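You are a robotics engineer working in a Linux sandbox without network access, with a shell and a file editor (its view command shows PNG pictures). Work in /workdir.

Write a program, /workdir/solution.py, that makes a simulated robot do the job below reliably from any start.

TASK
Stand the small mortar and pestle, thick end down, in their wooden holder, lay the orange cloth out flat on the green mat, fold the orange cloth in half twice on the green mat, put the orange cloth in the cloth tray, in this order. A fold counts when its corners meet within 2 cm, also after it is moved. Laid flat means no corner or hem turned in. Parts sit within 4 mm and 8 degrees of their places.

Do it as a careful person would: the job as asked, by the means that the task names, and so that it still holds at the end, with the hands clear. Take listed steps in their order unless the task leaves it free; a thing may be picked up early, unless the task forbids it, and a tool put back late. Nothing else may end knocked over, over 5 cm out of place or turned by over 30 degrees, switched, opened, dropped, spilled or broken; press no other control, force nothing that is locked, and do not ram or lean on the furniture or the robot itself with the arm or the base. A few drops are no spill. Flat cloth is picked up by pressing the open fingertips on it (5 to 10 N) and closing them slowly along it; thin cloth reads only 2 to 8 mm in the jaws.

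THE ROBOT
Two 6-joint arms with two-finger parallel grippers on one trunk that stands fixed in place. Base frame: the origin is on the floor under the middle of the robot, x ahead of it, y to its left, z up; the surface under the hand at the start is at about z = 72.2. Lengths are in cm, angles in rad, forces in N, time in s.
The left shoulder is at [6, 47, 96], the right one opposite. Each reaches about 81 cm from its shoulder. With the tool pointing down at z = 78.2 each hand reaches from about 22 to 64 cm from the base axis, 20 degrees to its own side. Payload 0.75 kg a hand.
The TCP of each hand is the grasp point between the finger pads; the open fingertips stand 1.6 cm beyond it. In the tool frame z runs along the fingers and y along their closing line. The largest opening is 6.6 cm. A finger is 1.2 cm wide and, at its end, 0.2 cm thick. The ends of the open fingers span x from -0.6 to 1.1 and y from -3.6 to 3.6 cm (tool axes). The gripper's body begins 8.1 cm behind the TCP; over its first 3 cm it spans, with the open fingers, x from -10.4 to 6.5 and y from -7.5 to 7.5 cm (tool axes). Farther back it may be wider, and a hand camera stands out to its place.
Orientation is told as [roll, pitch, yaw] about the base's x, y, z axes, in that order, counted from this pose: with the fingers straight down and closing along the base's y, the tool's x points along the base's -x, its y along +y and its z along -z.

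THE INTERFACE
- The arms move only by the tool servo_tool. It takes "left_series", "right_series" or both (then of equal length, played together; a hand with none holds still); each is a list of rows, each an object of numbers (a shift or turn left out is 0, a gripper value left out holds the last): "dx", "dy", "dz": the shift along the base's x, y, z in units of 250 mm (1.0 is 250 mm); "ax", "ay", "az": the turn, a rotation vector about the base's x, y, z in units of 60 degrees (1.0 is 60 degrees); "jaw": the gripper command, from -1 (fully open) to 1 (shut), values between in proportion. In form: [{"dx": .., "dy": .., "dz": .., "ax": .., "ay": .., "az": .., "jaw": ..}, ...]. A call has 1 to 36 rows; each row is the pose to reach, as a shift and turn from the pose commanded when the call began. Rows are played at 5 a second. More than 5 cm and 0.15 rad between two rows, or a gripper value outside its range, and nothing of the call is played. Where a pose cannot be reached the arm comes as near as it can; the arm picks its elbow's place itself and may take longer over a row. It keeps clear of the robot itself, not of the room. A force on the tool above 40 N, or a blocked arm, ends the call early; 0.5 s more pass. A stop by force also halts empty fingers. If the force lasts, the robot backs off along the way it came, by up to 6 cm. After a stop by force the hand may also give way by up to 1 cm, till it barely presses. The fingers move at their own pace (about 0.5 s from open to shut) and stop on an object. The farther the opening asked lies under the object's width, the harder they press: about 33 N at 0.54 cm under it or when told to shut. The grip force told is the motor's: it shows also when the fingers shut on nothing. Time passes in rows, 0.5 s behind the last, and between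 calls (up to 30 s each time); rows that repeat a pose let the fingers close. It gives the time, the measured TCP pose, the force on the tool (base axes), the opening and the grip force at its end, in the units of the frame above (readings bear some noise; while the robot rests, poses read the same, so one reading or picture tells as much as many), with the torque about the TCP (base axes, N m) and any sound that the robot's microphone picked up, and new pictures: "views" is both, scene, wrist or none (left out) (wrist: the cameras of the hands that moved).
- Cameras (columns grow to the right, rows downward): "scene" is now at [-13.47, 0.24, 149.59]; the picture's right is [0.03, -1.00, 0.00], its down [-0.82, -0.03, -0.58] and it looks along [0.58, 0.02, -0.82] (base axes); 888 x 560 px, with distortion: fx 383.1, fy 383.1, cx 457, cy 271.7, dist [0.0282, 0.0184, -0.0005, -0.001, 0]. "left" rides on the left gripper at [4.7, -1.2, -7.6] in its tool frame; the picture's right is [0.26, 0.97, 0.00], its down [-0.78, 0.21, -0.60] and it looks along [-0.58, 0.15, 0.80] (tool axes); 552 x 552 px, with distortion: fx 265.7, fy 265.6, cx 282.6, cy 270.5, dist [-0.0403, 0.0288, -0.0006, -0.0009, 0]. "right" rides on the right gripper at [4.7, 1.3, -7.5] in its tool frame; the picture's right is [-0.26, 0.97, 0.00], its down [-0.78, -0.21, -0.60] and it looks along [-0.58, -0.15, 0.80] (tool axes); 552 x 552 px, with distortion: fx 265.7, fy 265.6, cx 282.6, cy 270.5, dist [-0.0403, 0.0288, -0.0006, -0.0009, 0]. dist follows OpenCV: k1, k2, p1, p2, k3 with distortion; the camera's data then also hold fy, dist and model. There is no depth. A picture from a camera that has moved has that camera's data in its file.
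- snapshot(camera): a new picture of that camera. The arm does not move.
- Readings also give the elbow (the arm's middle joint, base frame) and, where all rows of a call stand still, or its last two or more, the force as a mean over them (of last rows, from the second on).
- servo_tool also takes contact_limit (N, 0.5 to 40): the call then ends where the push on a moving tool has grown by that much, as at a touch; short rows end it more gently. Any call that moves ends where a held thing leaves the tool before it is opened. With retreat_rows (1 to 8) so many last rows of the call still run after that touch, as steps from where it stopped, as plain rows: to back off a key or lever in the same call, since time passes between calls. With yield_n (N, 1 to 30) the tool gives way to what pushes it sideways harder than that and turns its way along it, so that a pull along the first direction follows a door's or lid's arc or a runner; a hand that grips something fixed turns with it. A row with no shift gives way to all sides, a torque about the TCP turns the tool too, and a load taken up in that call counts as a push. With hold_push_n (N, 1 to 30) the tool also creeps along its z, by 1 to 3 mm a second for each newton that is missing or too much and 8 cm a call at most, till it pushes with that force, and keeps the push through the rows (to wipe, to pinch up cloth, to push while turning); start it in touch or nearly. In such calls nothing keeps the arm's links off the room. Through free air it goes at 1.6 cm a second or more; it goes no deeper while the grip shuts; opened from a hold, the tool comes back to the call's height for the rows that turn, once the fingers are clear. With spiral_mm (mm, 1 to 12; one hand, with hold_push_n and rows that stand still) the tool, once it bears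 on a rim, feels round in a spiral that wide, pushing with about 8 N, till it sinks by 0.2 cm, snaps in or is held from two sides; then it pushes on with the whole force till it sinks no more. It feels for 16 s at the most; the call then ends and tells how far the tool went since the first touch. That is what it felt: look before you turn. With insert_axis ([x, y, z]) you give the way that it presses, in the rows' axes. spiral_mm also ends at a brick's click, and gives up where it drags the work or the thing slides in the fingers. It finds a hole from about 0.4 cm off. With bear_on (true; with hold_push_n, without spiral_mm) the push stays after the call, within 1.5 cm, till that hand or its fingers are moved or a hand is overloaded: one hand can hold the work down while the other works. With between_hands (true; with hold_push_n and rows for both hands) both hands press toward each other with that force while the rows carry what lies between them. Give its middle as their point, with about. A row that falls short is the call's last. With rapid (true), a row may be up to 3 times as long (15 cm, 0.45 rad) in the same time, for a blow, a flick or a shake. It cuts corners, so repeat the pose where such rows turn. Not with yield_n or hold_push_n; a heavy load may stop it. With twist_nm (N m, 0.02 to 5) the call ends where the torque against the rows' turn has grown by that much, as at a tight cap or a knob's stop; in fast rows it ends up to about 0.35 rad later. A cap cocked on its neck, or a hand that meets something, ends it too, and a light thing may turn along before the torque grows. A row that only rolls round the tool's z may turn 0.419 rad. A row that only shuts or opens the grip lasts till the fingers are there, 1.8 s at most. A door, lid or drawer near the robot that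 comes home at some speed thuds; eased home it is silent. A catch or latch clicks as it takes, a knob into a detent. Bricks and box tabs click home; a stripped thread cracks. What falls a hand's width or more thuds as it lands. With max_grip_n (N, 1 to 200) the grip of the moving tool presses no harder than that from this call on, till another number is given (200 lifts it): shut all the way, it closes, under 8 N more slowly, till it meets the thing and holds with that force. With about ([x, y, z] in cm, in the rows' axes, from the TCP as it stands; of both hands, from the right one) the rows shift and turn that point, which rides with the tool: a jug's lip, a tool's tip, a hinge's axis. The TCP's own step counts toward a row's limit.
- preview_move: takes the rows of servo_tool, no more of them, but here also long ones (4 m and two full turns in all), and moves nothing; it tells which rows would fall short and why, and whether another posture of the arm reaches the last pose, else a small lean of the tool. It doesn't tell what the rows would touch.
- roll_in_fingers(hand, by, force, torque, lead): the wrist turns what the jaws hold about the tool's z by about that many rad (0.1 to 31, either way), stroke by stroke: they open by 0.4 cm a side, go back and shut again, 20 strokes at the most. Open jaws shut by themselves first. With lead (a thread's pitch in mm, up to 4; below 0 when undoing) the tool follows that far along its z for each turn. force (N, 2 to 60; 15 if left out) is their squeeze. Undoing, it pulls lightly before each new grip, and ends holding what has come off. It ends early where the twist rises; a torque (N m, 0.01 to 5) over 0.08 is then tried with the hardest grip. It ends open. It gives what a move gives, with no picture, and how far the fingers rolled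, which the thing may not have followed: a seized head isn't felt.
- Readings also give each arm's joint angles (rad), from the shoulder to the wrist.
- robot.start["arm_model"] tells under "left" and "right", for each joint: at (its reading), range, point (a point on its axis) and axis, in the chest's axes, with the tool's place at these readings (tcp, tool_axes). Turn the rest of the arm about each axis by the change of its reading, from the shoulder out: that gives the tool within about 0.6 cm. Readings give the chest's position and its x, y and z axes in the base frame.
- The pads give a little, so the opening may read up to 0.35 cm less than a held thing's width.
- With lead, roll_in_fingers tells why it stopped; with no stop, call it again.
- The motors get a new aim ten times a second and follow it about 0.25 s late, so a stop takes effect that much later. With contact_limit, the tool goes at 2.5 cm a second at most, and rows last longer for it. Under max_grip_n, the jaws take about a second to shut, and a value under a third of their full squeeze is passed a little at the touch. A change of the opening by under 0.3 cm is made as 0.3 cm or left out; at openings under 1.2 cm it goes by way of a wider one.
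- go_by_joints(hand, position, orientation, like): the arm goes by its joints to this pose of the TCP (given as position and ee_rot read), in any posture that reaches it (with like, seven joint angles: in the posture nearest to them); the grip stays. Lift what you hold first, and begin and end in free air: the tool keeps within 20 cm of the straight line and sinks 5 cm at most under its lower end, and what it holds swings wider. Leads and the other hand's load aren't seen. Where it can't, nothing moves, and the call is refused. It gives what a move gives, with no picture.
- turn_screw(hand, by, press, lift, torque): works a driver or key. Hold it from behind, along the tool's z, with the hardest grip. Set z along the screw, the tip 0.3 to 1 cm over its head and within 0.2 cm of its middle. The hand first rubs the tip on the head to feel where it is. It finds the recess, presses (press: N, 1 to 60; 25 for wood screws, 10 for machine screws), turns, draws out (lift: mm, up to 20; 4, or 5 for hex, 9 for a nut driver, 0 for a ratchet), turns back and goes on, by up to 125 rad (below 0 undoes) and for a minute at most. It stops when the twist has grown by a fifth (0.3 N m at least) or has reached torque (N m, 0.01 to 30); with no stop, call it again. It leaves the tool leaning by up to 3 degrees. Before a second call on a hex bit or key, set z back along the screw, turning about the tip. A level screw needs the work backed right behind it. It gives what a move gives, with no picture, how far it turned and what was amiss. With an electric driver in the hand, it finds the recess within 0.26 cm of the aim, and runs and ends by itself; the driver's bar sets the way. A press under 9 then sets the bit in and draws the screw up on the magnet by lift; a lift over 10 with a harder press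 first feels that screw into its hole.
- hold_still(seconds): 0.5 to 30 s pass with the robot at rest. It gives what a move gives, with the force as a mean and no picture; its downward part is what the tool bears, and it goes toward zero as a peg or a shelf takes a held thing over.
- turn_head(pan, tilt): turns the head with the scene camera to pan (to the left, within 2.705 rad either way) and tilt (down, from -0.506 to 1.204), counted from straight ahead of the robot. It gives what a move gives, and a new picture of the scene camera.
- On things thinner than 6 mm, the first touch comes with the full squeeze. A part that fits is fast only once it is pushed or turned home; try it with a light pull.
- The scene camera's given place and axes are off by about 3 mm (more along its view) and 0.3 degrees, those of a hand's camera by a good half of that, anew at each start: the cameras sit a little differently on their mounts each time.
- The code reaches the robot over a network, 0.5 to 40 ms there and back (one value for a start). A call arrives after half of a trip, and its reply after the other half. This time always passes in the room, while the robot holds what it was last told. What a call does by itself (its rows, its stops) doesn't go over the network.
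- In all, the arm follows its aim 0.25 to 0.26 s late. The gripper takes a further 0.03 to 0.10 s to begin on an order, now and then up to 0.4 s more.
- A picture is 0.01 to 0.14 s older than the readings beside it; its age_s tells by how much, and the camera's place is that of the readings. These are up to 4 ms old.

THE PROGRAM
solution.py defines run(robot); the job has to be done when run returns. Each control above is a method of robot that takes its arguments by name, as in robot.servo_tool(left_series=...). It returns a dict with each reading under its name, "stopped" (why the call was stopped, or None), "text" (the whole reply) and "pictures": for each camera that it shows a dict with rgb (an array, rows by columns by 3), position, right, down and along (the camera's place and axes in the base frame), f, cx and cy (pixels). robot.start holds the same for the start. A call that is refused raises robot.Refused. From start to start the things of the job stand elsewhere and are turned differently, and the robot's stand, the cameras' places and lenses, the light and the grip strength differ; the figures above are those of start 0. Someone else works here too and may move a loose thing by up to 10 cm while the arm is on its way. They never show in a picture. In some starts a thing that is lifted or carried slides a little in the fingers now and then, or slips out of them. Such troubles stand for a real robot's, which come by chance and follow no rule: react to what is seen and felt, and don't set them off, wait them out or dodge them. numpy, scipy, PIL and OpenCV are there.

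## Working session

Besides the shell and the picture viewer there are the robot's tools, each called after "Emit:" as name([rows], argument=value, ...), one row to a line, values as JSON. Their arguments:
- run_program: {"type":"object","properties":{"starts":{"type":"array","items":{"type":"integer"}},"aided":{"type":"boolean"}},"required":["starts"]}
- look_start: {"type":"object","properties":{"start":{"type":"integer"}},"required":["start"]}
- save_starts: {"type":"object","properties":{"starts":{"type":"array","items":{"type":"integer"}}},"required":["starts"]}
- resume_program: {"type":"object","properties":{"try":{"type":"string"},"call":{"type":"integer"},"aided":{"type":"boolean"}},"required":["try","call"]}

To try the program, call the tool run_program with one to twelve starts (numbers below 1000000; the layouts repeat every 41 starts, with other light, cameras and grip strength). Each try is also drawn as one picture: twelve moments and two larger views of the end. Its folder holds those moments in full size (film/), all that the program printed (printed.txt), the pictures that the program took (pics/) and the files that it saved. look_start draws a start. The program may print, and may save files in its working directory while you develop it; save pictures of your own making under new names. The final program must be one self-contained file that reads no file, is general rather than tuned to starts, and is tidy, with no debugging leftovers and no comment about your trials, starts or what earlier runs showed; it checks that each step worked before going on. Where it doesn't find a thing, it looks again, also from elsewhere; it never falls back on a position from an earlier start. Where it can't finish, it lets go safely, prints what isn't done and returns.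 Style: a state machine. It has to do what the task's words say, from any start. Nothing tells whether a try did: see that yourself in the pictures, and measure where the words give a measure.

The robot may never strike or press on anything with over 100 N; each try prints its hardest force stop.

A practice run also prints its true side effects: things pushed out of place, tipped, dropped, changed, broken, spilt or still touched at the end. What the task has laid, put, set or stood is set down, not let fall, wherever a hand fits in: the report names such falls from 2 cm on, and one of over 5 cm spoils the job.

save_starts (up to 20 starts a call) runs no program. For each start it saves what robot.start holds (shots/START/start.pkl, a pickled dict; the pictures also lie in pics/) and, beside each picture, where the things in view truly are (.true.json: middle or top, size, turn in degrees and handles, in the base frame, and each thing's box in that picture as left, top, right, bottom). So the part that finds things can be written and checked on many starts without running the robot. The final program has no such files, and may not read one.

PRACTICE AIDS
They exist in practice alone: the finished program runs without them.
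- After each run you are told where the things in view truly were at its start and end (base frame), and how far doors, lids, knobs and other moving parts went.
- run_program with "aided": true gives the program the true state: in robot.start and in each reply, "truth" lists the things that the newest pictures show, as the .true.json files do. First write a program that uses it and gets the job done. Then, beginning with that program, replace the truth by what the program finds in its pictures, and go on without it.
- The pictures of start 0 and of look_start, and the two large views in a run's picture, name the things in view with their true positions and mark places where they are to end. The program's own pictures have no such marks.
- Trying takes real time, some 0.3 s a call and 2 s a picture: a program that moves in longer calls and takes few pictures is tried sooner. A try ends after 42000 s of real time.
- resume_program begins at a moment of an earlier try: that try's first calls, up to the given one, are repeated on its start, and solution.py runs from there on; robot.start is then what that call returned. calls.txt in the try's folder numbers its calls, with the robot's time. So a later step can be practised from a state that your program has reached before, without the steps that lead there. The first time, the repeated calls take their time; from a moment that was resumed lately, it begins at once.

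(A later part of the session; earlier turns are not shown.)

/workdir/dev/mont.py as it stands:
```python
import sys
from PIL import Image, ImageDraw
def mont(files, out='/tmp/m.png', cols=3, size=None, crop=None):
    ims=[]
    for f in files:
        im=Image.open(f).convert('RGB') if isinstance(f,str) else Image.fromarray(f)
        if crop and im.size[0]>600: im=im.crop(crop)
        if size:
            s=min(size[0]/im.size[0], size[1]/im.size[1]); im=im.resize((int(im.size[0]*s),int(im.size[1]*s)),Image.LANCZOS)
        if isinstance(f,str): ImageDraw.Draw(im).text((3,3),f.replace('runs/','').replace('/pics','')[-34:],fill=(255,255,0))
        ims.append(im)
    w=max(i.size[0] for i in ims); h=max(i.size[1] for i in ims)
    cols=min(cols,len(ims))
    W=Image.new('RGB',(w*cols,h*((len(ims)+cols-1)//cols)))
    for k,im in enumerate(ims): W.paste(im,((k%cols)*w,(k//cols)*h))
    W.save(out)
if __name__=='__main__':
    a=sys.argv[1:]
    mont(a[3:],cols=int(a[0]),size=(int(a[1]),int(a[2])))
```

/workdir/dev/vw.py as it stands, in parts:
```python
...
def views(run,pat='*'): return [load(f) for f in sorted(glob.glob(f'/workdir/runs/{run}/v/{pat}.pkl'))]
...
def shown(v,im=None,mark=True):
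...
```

Emit:
resume_program(try="064_start46", call=236, aided=true)

```text
start 46: the program ran to its end; ended at 339 s after 8 calls; force stops 0; side effects: mc cloth is still touched; picture: runs/072_start46/film.png
truly, at the start (base frame, cm): small cream mortar middle [25.4, 21.0, 73.7], turned -96.0 degrees; small cream pestle middle [25.1, 28.3, 75.5], turned -97.0 degrees; orange cloth middle [40.5, 25.7, 73.9], its own corners [[45.3, 21.0, 72.3], [36.0, 20.7, 72.1], [41.4, 18.0, 77.3], [47.0, 36.7, 72.1]], 27% lying open; green mat top [36.5, -7.0, 72.2], turned -90.0 degrees; cloth tray top [40.0, -39.5, 72.4], turned -90.0 degrees
truly, at the end (base frame, cm): small cream mortar middle [22.6, -34.6, 74.5], turned -93.0 degrees; small cream pestle middle [22.5, -43.7, 76.3], turned -95.0 degrees; orange cloth middle [43.9, -3.4, 72.6], its own corners [[59.9, 3.8, 72.5], [59.2, 3.4, 73.3], [28.2, 3.4, 73.6], [28.5, 3.4, 73.4]], 50% lying open; green mat top [36.5, -7.0, 72.2], turned -90.0 degrees; cloth tray top [40.0, -39.5, 72.4], turned -90.0 degrees; wooden mortar holder middle [22.6, -38.8, 73.7], turned -90.0 degrees; cloth tray middle [40.0, -39.5, 73.2], turned -90.0 degrees; leaflet middle [71.1, -4.0, 85.3], turned 90.0 degrees
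e
    tracks[hand] = [(*aim, width) for aim, width in zip(arm.commands(poses, "hold_push_n" in options), widths)]
                                                    ~~~^^^^^^^^^^^^^^^^^^^^^^^^^^^^^^^^^^^^^^^^^^^^^^^^^^^^^^^
  File "solution.py", line 281, in commands
    before, joints = joints, self.joints_for(hand_pose, joints)
                             ~~~~~~~~~~~~~~~^^^^^^^^^^^^^^^^^^^
  File "solution.py", line 197, in joints_for
    raise Trouble(f"the {self.hand} hand cannot reach {hand_pose.round(1)}")
<run_path>.Trouble: the right hand cannot reach [30.7 -8.  75.2 -1.6  0.3  0.3]
```

```bash
cd /workdir; cat runs/072*/log.txt | cut -c1-170; cd dev; cat > t2.py <<'E'
from vw import *
mont([np.ascontiguousarray(shown(v)[::-1,::-1][200:552]) for v in views(*sys.argv[1].split(':'))],cols=3)
E
python3 t2.py '072*:*left'
```

```text
[1 t=324 r=1] LOOK 507 [[32.06, 15.82, 32.32, 15.71], [-0.64, 0.07, -0.25, -1.11]] ([[60.6, 3.9, 72.5], [59.9, 3.5, 73.3], [29.1, 4.8, 73.5], [29.4, 4.8, 73.4]], 0.51, 74
[1 t=324 r=1] PAIRS [(1, 0, -0.7, -0.4, 0.8), (2, 3, -0.3, 0.0, 0.1)] 1.1
[3 t=328 r=5]   tip_near   [29.1, -9.97] -> [28.91, -9.76] 
[6 t=334 r=24]   work_fingers  0.0 5.0 -> None ([('r', 0.64, None)], [2.6])
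[7 t=335 r=30]   take_hems   [('P', 'r', [30.24, -7.99], [-1.0, 0.02], 0.28, -1)] -> None 
[8 t=339 r=43] Traceback (most recent call last):
  File "solution.py", line 1884, in run
    try: main(SPY)
         ~~~~^^^^^
  File "solution.py", line 1962, in main
    carry(rig,{'right':p.posed(p.spot-f*p.out,MAT_Z+h,t)}); rig.look('left'); say(h,ctruth(SPY))
    ~~~~~^^^^^^^^^^^^^^^^^^^^^^^^^^^^^^^^^^^^^^^^^^^^^^^^^
  File "solution.py", line 1910, in g
    r=f(*a,**k); say(' ',name,*[_short(x) for x in a if not isinstance(x,dict)],'->',_short(r),after(a) if after else ''); return r
  File "solution.py", line 1343, in carry
    stopped = rig.move(paths, speed=speed)
  File "solution.py", line 324, in move
    tracks[hand] = [(*aim, width) for aim, width in zip(arm.commands(poses, "hold_push_n" in options), widths)]
                                                    ~~~^^^^^^^^^^^^^^^^^^^^^^^^^^^^^^^^^^^^^^^^^^^^^^^^^^^^^^^
  File "solution.py", line 281, in commands
    before, joints = joints, self.joints_for(hand_pose, joints)
                             ~~~~~~~~~~~~~~~^^^^^^^^^^^^^^^^^^^
  File "solution.py", line 197, in joints_for
    raise Trouble(f"the {self.hand} hand cannot reach {hand_pose.round(1)}")
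<run_path>.Trouble: the right hand cannot reach [30.7 -8.  75.2 -1.6  0.3  0.3]

[8 t=339 r=43] endTraceback (most recent call last):
  File "/workdir/dev/t2.py", line 2, in <module>
    mont([np.ascontiguousarray(shown(v)[::-1,::-1][200:552]) for v in views(*sys.argv[1].split(':'))],cols=3)
    ~~~~^^^^^^^^^^^^^^^^^^^^^^^^^^^^^^^^^^^^^^^^^^^^^^^^^^^^^^^^^^^^^^^^^^^^^^^^^^^^^^^^^^^^^^^^^^^^^^^^^^^^^
  File "/workdir/dev/mont.py", line 12, in mont
    w=max(i.size[0] for i in ims); h=max(i.size[1] for i in ims)
ValueError: max() iterable argument is empty
```

View /tmp/m.png

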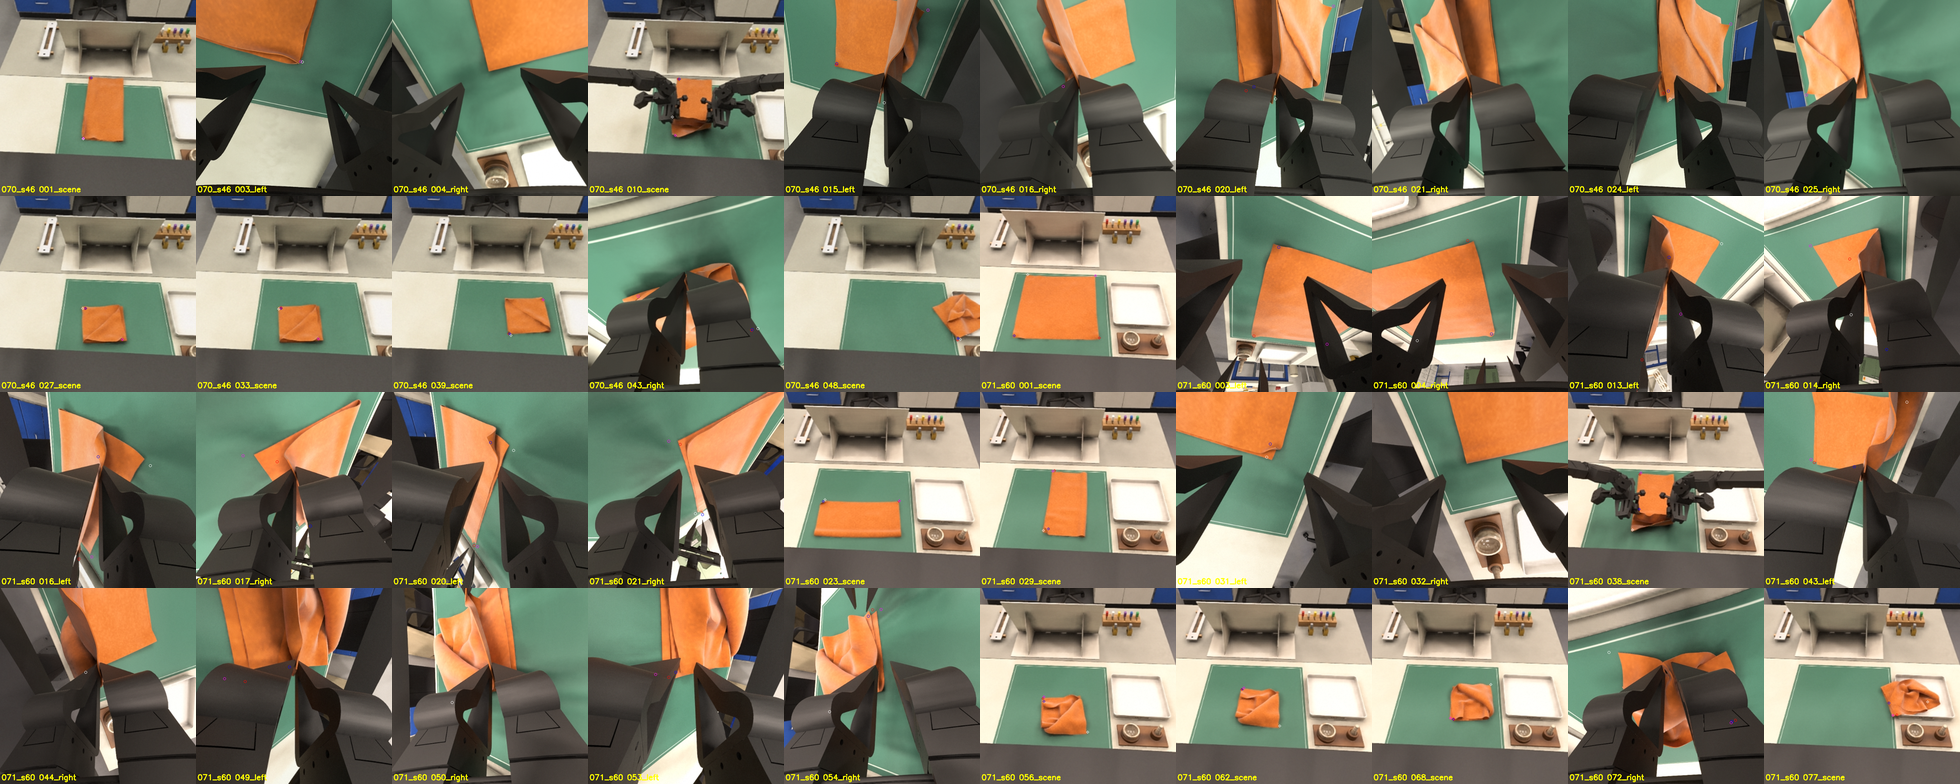

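```bash
cd /workdir; ls src dev | head -150; wc -l src/*.py
```

```text
dev:
a1.py
a2.py
a3.py
a4.py
a5.py
a6.py
build.sh
e1.py
e10.py
e11.py
e12.py
e13.py
e14.py
e15.py
e16.py
e17.py
e18.py
e19.py
e2.py
e20.py
e21.py
e22.py
e23.py
e24.py
e25.py
e26.py
e27.py
e28.py
e29.py
e3.py
e4.py
e5.py
e6.py
e7.py
e8.py
e9.py
flat.py
geo.py
harness.py
lg
lib0.py
mont.py
ocol.py
old_60_v3.py
old_80_v3.py
put.py
side.py
sol.py
sub.py
t.py
t1.py
t2.py
tips.py
top.py
tr.sh
vw.py
xcal.py
xcloth.py
xfilm.py
xjob.py
xpiece.py
xrub.py
xscoop.py
xstroke.py
xtrial.py
z.py
z2.py
z3.py
zside.py

src:
10_core.py
20_mat.py
30_bench.py
40_pieces.py
45_stand.py
50_cloth.py
60_handle.py
80_job.py
  393 src/10_core.py
  207 src/20_mat.py
   98 src/30_bench.py
  219 src/40_pieces.py
  112 src/45_stand.py
  136 src/50_cloth.py
  262 src/60_handle.py
  403 src/80_job.py
 1830 total
```

```bash
cd /workdir; cat src/10_core.py
```

```text
from itertools import product

import cv2
import numpy as np
from scipy.ndimage import gaussian_filter1d
from scipy.optimize import least_squares, minimize
from scipy.spatial.transform import Rotation

cv2.setNumThreads(1)

# Lengths are in cm and angles in rad, in the base frame.
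MAT_Z = 72.2
TABLE_Z = 72.0
MAT_HALF = np.array([20.0, 21.0])
MAT_LINE_INSET = 0.85
DECK_X = 18.0
DECK_Z = 84.3
AHEAD = np.array([1.0, 0.0])
UP = np.array([0.0, 0.0, 1.0])

HANDS = ("left", "right")
SIDE = {"left": 1.0, "right": -1.0}
OTHER = {"left": "right", "right": "left"}
FULL_OPENING = 6.6
FINGERTIP = np.array([0.3, 0.0, 1.6])
FINGER_OUTLINE = np.array([[0.53, 4.5, 1.6], [0.84, 3.3, 1.6], [-0.15, 3.3, 1.6], [-1.46, 4.0, 1.6]])
FINGERS_DOWN = np.diag([-1.0, 1.0, -1.0])
JOINT_FRICTION = np.array([0.0028, 0.005, 0.0075, 0.003, 0.003, 0.003])
SHOULDER_FRICTION_PER_CM = 0.00017
SHOULDER_SAG_PER_CM = 0.0003
ROW_TIME = 0.2
ROW_FIELDS = ("dx", "dy", "dz", "ax", "ay", "az", "jaw")
ROW_UNITS = np.repeat([25.0, np.pi / 3, -FULL_OPENING / 2], [3, 3, 1])
MAX_ROWS = 36


class Trouble(Exception):
    """A step did not come out as intended."""


# ---------------------------------------------------------------- geometry

def turn(vector):
    return cv2.Rodrigues(np.asarray(vector, float))[0]


def turn_between(new, old):
    return Rotation.from_matrix(new @ old.T).as_rotvec()


def norm(vectors):
    return np.linalg.norm(vectors, axis=-1)


def unit(vectors):
    return vectors / (norm(vectors)[..., None] + 1e-9)


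def heading(angle):
    return np.stack([np.cos(angle), np.sin(angle)], -1)


def bearing(vectors):
    return np.arctan2(vectors[..., 1], vectors[..., 0])


def left_of(vectors):
    return np.stack([-vectors[..., 1], vectors[..., 0]], -1)


def turned(vectors, angle):
    return vectors * np.cos(angle) + left_of(vectors) * np.sin(angle)


def wrap(angle, period=2 * np.pi):
    return (angle + period / 2) % period - period / 2


def pose(xy, z, yaw=0.0, lean=(0.0, 0.0)):
    """Place of the point between the fingertips, yaw, and the way the fingers lean from straight down."""
    return np.array([xy[0], xy[1], z, yaw, lean[0], lean[1]], float)


def raised(base, by):
    return base + pose((0, 0), by)


def shifted(base, by, lean=(0.0, 0.0)):
    return base + pose(by, 0, 0, lean)


def backed_off(base, by):
    return base - by * np.r_[tool_axes(base)[:, 2], 0, 0, 0]


def tool_axes(hand_pose):
    return turn([hand_pose[5], -hand_pose[4], 0]) @ turn([0, 0, hand_pose[3]]) @ FINGERS_DOWN


# ---------------------------------------------------------------- cameras and arms

class View:
    """A picture with the best known pose of its camera."""

    def __init__(self, picture):
        self.rgb = np.ascontiguousarray(picture["rgb"])
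        self.place = np.array(picture["position"], float)
        axes = np.column_stack([picture["right"], picture["down"], picture["along"]])
        self.axes = Rotation.from_matrix(axes).as_matrix()
        self.focal = np.array([picture["f"], picture.get("fy", picture["f"])], float)
        self.middle = np.array([picture["cx"], picture["cy"]], float)
        self.distortion = np.array(picture.get("dist", np.zeros(5)), float)
        self.tool = None

    def rays(self, pixels):
        """Directions through pixels, in the camera's axes."""
        ideal = (np.asarray(pixels, float).reshape(-1, 1, 2) - self.middle) / self.focal
        flat = cv2.undistortPoints(ideal, np.eye(3), self.distortion).reshape(-1, 2)
        return np.column_stack([flat, np.ones(len(flat))])

    def on_plane(self, pixels, z):
        rays = self.rays(pixels) @ self.axes.T
        return self.place[:2] + rays[:, :2] * ((z - self.place[2]) / np.minimum(rays[:, 2], -1e-3))[:, None]

    def pixels(self, points):
        local = (np.asarray(points, float) - self.place) @ self.axes
        depth = np.maximum(local[..., 2], 1e-3)
        x, y = np.clip(local[..., 0] / depth, -3, 3), np.clip(local[..., 1] / depth, -3, 3)
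        k1, k2, p1, p2, k3 = self.distortion
        r2 = x * x + y * y
        radial = 1 + r2 * (k1 + r2 * (k2 + r2 * k3))
        u = x * radial + 2 * p1 * x * y + p2 * (r2 + 2 * x * x)
        v = y * radial + p1 * (r2 + 2 * y * y) + 2 * p2 * x * y
        return np.stack([u, v], -1) * self.focal + self.middle


class Arm:
    """Kinematics of one arm, with the faults that make it differ from its readings."""

    # Joint offsets, base shift, base tilt, link stretch, camera shift, camera turn.
    FAULT_SPREAD = np.repeat([0.04, 0.25, 0.005, 0.12, 0.2, 0.003], [6, 3, 2, 2, 3, 3])
    NO_FAULTS = np.zeros(len(FAULT_SPREAD))

    def __init__(self, hand, start):
        model = start["arm_model"][hand]
        chest = np.array(start["chest position"], float)
        self.hand = hand
        self.used = [i for i, axis in enumerate(model["axis"]) if any(axis)]
        self.axis = unit(np.array(model["axis"], float)[self.used])
        self.point = np.array(model["point"], float)[self.used] + chest
        self.at = np.array(model["at"], float)[self.used]
        self.limits = np.array(model["range"], float)[self.used]
        self.tcp = np.array(model["tcp"], float) + chest
        self.axes = Rotation.from_matrix(np.array(model["tool_axes"], float).T).as_matrix()
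        self.shoulder = self.point[1]
        self.faults = self.NO_FAULTS.copy()
        self.drift = np.zeros(6)
        self.read(start)
        camera = View(start["pictures"][hand])
        place, axes, _ = self.chain(self.joints, self.NO_FAULTS)
        self.mount = axes.T @ (camera.place - place), axes.T @ camera.axes
        self.goal = self.measured(0.0)
        self.opening = FULL_OPENING
        self.anchor(self.joints)

    def chain(self, joints, faults):
        """TCP, tool axes and Jacobian."""
        axes, shift = np.eye(3), np.zeros(3)
        hinges, pivots = np.empty((6, 3)), np.empty((6, 3))
        for i, angle in enumerate(joints + faults[:6] - self.at):
            hinges[i], pivots[i] = axes @ self.axis[i], axes @ self.point[i] + shift
            axes = axes @ turn(self.axis[i] * angle)
            shift = pivots[i] - axes @ self.point[i]
        place = axes @ self.tcp + shift
        jacobian = np.vstack([np.cross(hinges, place - pivots).T, hinges.T])
        place = place + faults[11:13] @ unit(pivots[[2, 4]] - pivots[[1, 2]])
        tilt = turn([faults[9], faults[10], 0])
        return pivots[0] + faults[6:9] + tilt @ (place - pivots[0]), tilt @ axes @ self.axes, jacobian

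    def solve(self, place, axes, joints, faults):
        """Joint angles near the given ones for a tool pose."""
        weight = np.repeat([1.0, 20.0], 3)
        for _ in range(40):
            at, now, jacobian = self.chain(joints, faults)
            miss = np.r_[place - at, turn_between(axes, now)] * weight
            if norm(miss) < 0.01:
                break
            jacobian = jacobian * weight[:, None]
            step = np.linalg.solve(jacobian.T @ jacobian + 0.5 * np.eye(6), jacobian.T @ miss)
            joints = joints + step / max(1.0, np.abs(step).max() / 0.3)
        return joints, norm(miss)

    def joints_for(self, hand_pose, near):
        axes = tool_axes(hand_pose)
        joints, miss = self.solve(hand_pose[:3] - axes @ FINGERTIP, axes, near, self.faults)
        if miss > 0.3 or np.any(joints < self.limits[:, 0]) or np.any(joints > self.limits[:, 1]):
            raise Trouble(f"the {self.hand} hand cannot reach {hand_pose.round(1)}")
        return joints

    def reaches(self, hand_pose):
        """Whether the arm is neither stretched, nor at the shoulder's end, nor straight at the wrist in this pose."""
        upper, fore = norm(self.point[[2, 4]] - self.point[[1, 2]])
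        fingers = tool_axes(hand_pose)[:, 2]
        wrist = hand_pose[:3] - (norm(self.tcp - self.point[4]) + FINGERTIP[2]) * fingers - self.shoulder
        span = norm(wrist)
        if span > upper + fore - 2.2:
            return False
        rise = np.arcsin(wrist[2] / span)
        rise += np.arccos(np.clip((upper ** 2 + span ** 2 - fore ** 2) / (2 * upper * span), -1, 1))
        forearm = unit(wrist - upper * np.r_[np.cos(rise) * unit(wrist[:2]), np.sin(rise)])
        across = np.r_[left_of(unit(wrist[:2])), 0]
        return rise > 0.21 and np.cross(across, forearm) @ fingers + 0.6 * abs(across @ fingers) > 0.2

    def can_take(self, hand_pose):
        """Whether the arm comes to this pose in its usual posture, clear of the joints' ends."""
        if not self.reaches(hand_pose):
            return False
        swing = -SIDE[self.hand] * bearing(self.outward(hand_pose))
        usual = np.array([swing, 0.6, 1.5, 0.0, 0.9, swing + SIDE[self.hand] * hand_pose[3]])
        try:
            joints = self.joints_for(hand_pose, usual)
        except Trouble:
            return False
        return abs(joints[3]) < 2.0 and 0.15 < joints[4] < self.limits[4, 1] - 0.1 and abs(joints[5]) < 2.9

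    def outward(self, xy):
        return unit(np.asarray(xy[:2], float) - self.shoulder[:2])

    def within_reach(self, hand_pose):
        """The pose with the fingers leaning away from the shoulder, or toward it, as far as the reach calls for."""
        for lean in sorted(0.03 * np.arange(-25, 40), key=abs):
            leaning = shifted(hand_pose, (0, 0), lean * self.outward(hand_pose))
            if self.reaches(leaning):
                return leaning
        raise Trouble(f"the {self.hand} hand cannot reach {hand_pose[:3].round(1)}")

    def read(self, reply):
        axes = Rotation.from_euler("xyz", reply[self.hand + "_ee_rot"]).as_matrix() @ FINGERS_DOWN
        joints = np.array(reply[self.hand + "_joint angles"], float)[self.used]
        self.joints, _ = self.solve(np.array(reply[self.hand + "_position"]), axes, joints, self.NO_FAULTS)
        self.width = reply[self.hand + "_grip_width"]
        self.force = np.array(reply[self.hand + "_contact_force"], float)

    def measured(self, near_yaw=None):
        """The pose that the hand has truly come to."""
        near_yaw = self.goal[3] if near_yaw is None else near_yaw
        place, axes, _ = self.chain(self.joints, self.faults)
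        tip = place + axes @ FINGERTIP
        lean = unit(axes[:2, 2]) * np.arccos(np.clip(-axes[2, 2], -1, 1))
        upright = turn([-lean[1], lean[0], 0]) @ axes @ FINGERS_DOWN
        return pose(tip, tip[2], near_yaw + wrap(bearing(upright[:, 0]) - near_yaw), lean)

    def camera(self, joints, faults):
        place, axes, _ = self.chain(joints, faults)
        return place + axes @ (self.mount[0] + faults[13:16]), axes @ turn(faults[16:19]) @ self.mount[1]

    def lag(self, joints):
        """How far friction and weight keep each joint from its command."""
        place, axes, _ = self.chain(joints, self.NO_FAULTS)
        lever = norm((place - 15 * axes[:, 2] - self.shoulder)[:2]) * np.eye(6)[1]
        return JOINT_FRICTION + SHOULDER_FRICTION_PER_CM * lever, SHOULDER_SAG_PER_CM * lever

    def command(self, joints):
        """The pose to command for the arm to come to these joints."""
        friction, sag = self.lag(joints)
        return self.chain(joints + friction * self.drift - sag, self.NO_FAULTS)[:2]

    def anchor(self, wanted):
        """Takes it that the arm, sent to the wanted joints, has come to rest in free air."""
        self.drift = np.clip(self.drift + (wanted - self.joints) / self.lag(self.joints)[0], -1, 1)
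        self.aim = self.command(self.joints)

    def halt(self):
        """After a stop the robot commands the pose that it measures."""
        self.goal = self.measured()
        self.aim = self.chain(self.joints, self.NO_FAULTS)[:2]

    def commands(self, poses, pressing=False):
        joints = self.joints
        for hand_pose in poses:
            before, joints = joints, self.joints_for(hand_pose, joints)
            if not pressing:
                self.drift = np.clip(self.drift + (joints - before) / 0.001, -1, 1)
            yield self.command(joints)


class Rig:
    """Moves the hands through true poses and takes pictures."""

    def __init__(self, robot):
        self.robot = robot
        self.arms = {hand: Arm(hand, robot.start) for hand in HANDS}
        self.scene_shift = np.zeros(3)

    def look(self, camera):
        reply = self.robot.snapshot(camera=camera)
        view = View(reply["pictures"][camera])
        if camera == "scene":
            view.place += self.scene_shift
        else:
            arm = self.arms[camera]
            if camera + "_position" in reply:
                arm.read(reply)
            view.place, view.axes = arm.camera(arm.joints, arm.faults)
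            view.tool = arm.chain(arm.joints, arm.faults)[:2]
        return view

    def move(self, paths, speed=20.0, openings=None, touching=False, least_time=0.0, **options):
        """Takes hands through their waypoints together; returns why it was stopped, or None."""
        paths = {hand: np.vstack([self.arms[hand].goal, path]) for hand, path in paths.items()}
        longest = max(map(len, paths.values()))
        paths = {hand: np.pad(path, ((0, longest - len(path)), (0, 0)), "edge") for hand, path in paths.items()}
        steps = np.array([np.diff(path, axis=0) for path in paths.values()])
        spans = np.maximum(norm(steps[..., :3]) / speed, norm(steps[..., 3:]) / 0.62).max(0) + 1e-6
        knots = np.r_[0, np.cumsum(spans)]
        count = int(np.ceil(max(knots[-1] + min(knots[-1], 0.4), least_time) / ROW_TIME))
        pace = np.minimum(np.minimum(np.arange(1, count + 1), np.arange(count, 0, -1)), 3)
        times = np.cumsum(pace) / pace.sum() * knots[-1]
        tracks = {}
        for hand, path in paths.items():
            poses = np.column_stack([np.interp(times, knots, column) for column in path.T])
            arm = self.arms[hand]
            widths = np.linspace(arm.opening, (openings or {}).get(hand, arm.opening), count + 1)[1:]
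            tracks[hand] = [(*aim, width) for aim, width in zip(arm.commands(poses, "hold_push_n" in options), widths)]
        stopped = self.play(tracks, **options)
        for hand, path in paths.items():
            arm = self.arms[hand]
            if not stopped:
                arm.goal = path[-1]
                if not touching:
                    arm.anchor(arm.joints_for(arm.goal, arm.joints))
        return stopped

    def play(self, tracks, **options):
        """Sends tracks of (place, axes, opening) in as many calls and rows as the robot's limits ask for."""
        arms = [self.arms[hand] for hand in tracks]
        ahead = list(zip(*tracks.values()))
        while ahead:
            rows = [np.array([np.r_[np.zeros(6), arm.opening] for arm in arms])]
            while ahead and len(rows) <= MAX_ROWS - 3 and norm(rows[-1][:, 3:6]).max() < 2.6:
                reached = ahead.pop(0)
                row = np.array([np.r_[place - arm.aim[0], turn_between(axes, arm.aim[1]), opening]
                                for arm, (place, axes, opening) in zip(arms, reached)])
                step = row - rows[-1]
                parts = 1 + int(max(norm(step[:, :3]).max() / 4.9, norm(step[:, 3:6]).max() / 0.147))
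                rows += list(np.linspace(rows[-1], row, parts + 1)[1:])
            values = np.array(rows[1:]) / ROW_UNITS + np.eye(7)[6]
            reply = self.robot.servo_tool(**options, **{
                arm.hand + "_series": [dict(zip(ROW_FIELDS, row)) for row in values[:, i].tolist()]
                for i, arm in enumerate(arms)})
            for arm, (place, axes, opening) in zip(arms, reached):
                arm.aim, arm.opening = (place, axes), opening
            for arm in self.arms.values():
                arm.read(reply)
            if reply["stopped"] or "out of reach" in reply["text"]:
                for arm in arms:
                    arm.halt()
                return reply["stopped"] or "a hand fell short"
        return None

    def allows(self, hand, poses):
        """Whether the robot lets a hand go through these poses, for all it knows of its own body."""
        arm, rows = self.arms[hand], []
        joints = arm.joints
        for hand_pose in poses:
            joints = arm.joints_for(hand_pose, joints)
            place, axes = arm.command(joints)
            row = np.r_[place - arm.aim[0], turn_between(axes, arm.aim[1])] / ROW_UNITS[:6]
            rows.append(dict(zip(ROW_FIELDS, row.tolist() + [-1])))
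        return "short by" not in self.robot.preview_move(**{hand + "_series": rows})["text"]

    def grip(self, openings, steps=1, **options):
        """Moves only the fingers."""
        tracks = {}
        for hand, opening in openings.items():
            arm = self.arms[hand]
            tracks[hand] = [(*arm.aim, width) for width in np.linspace(arm.opening, opening, steps + 1)[1:]]
        return self.play(tracks, **options)

    def settle(self, hands, within=0.15):
        """Works off what is left between the hands and their goals."""
        for _ in range(4):
            off = [hand for hand in hands if norm((self.arms[hand].measured() - self.arms[hand].goal)[:3]) > within]
            if not off:
                return
            self.move({hand: self.arms[hand].goal for hand in off})

    def wait(self, seconds):
        reply = self.robot.hold_still(seconds=seconds)
        for arm in self.arms.values():
            arm.read(reply)
```

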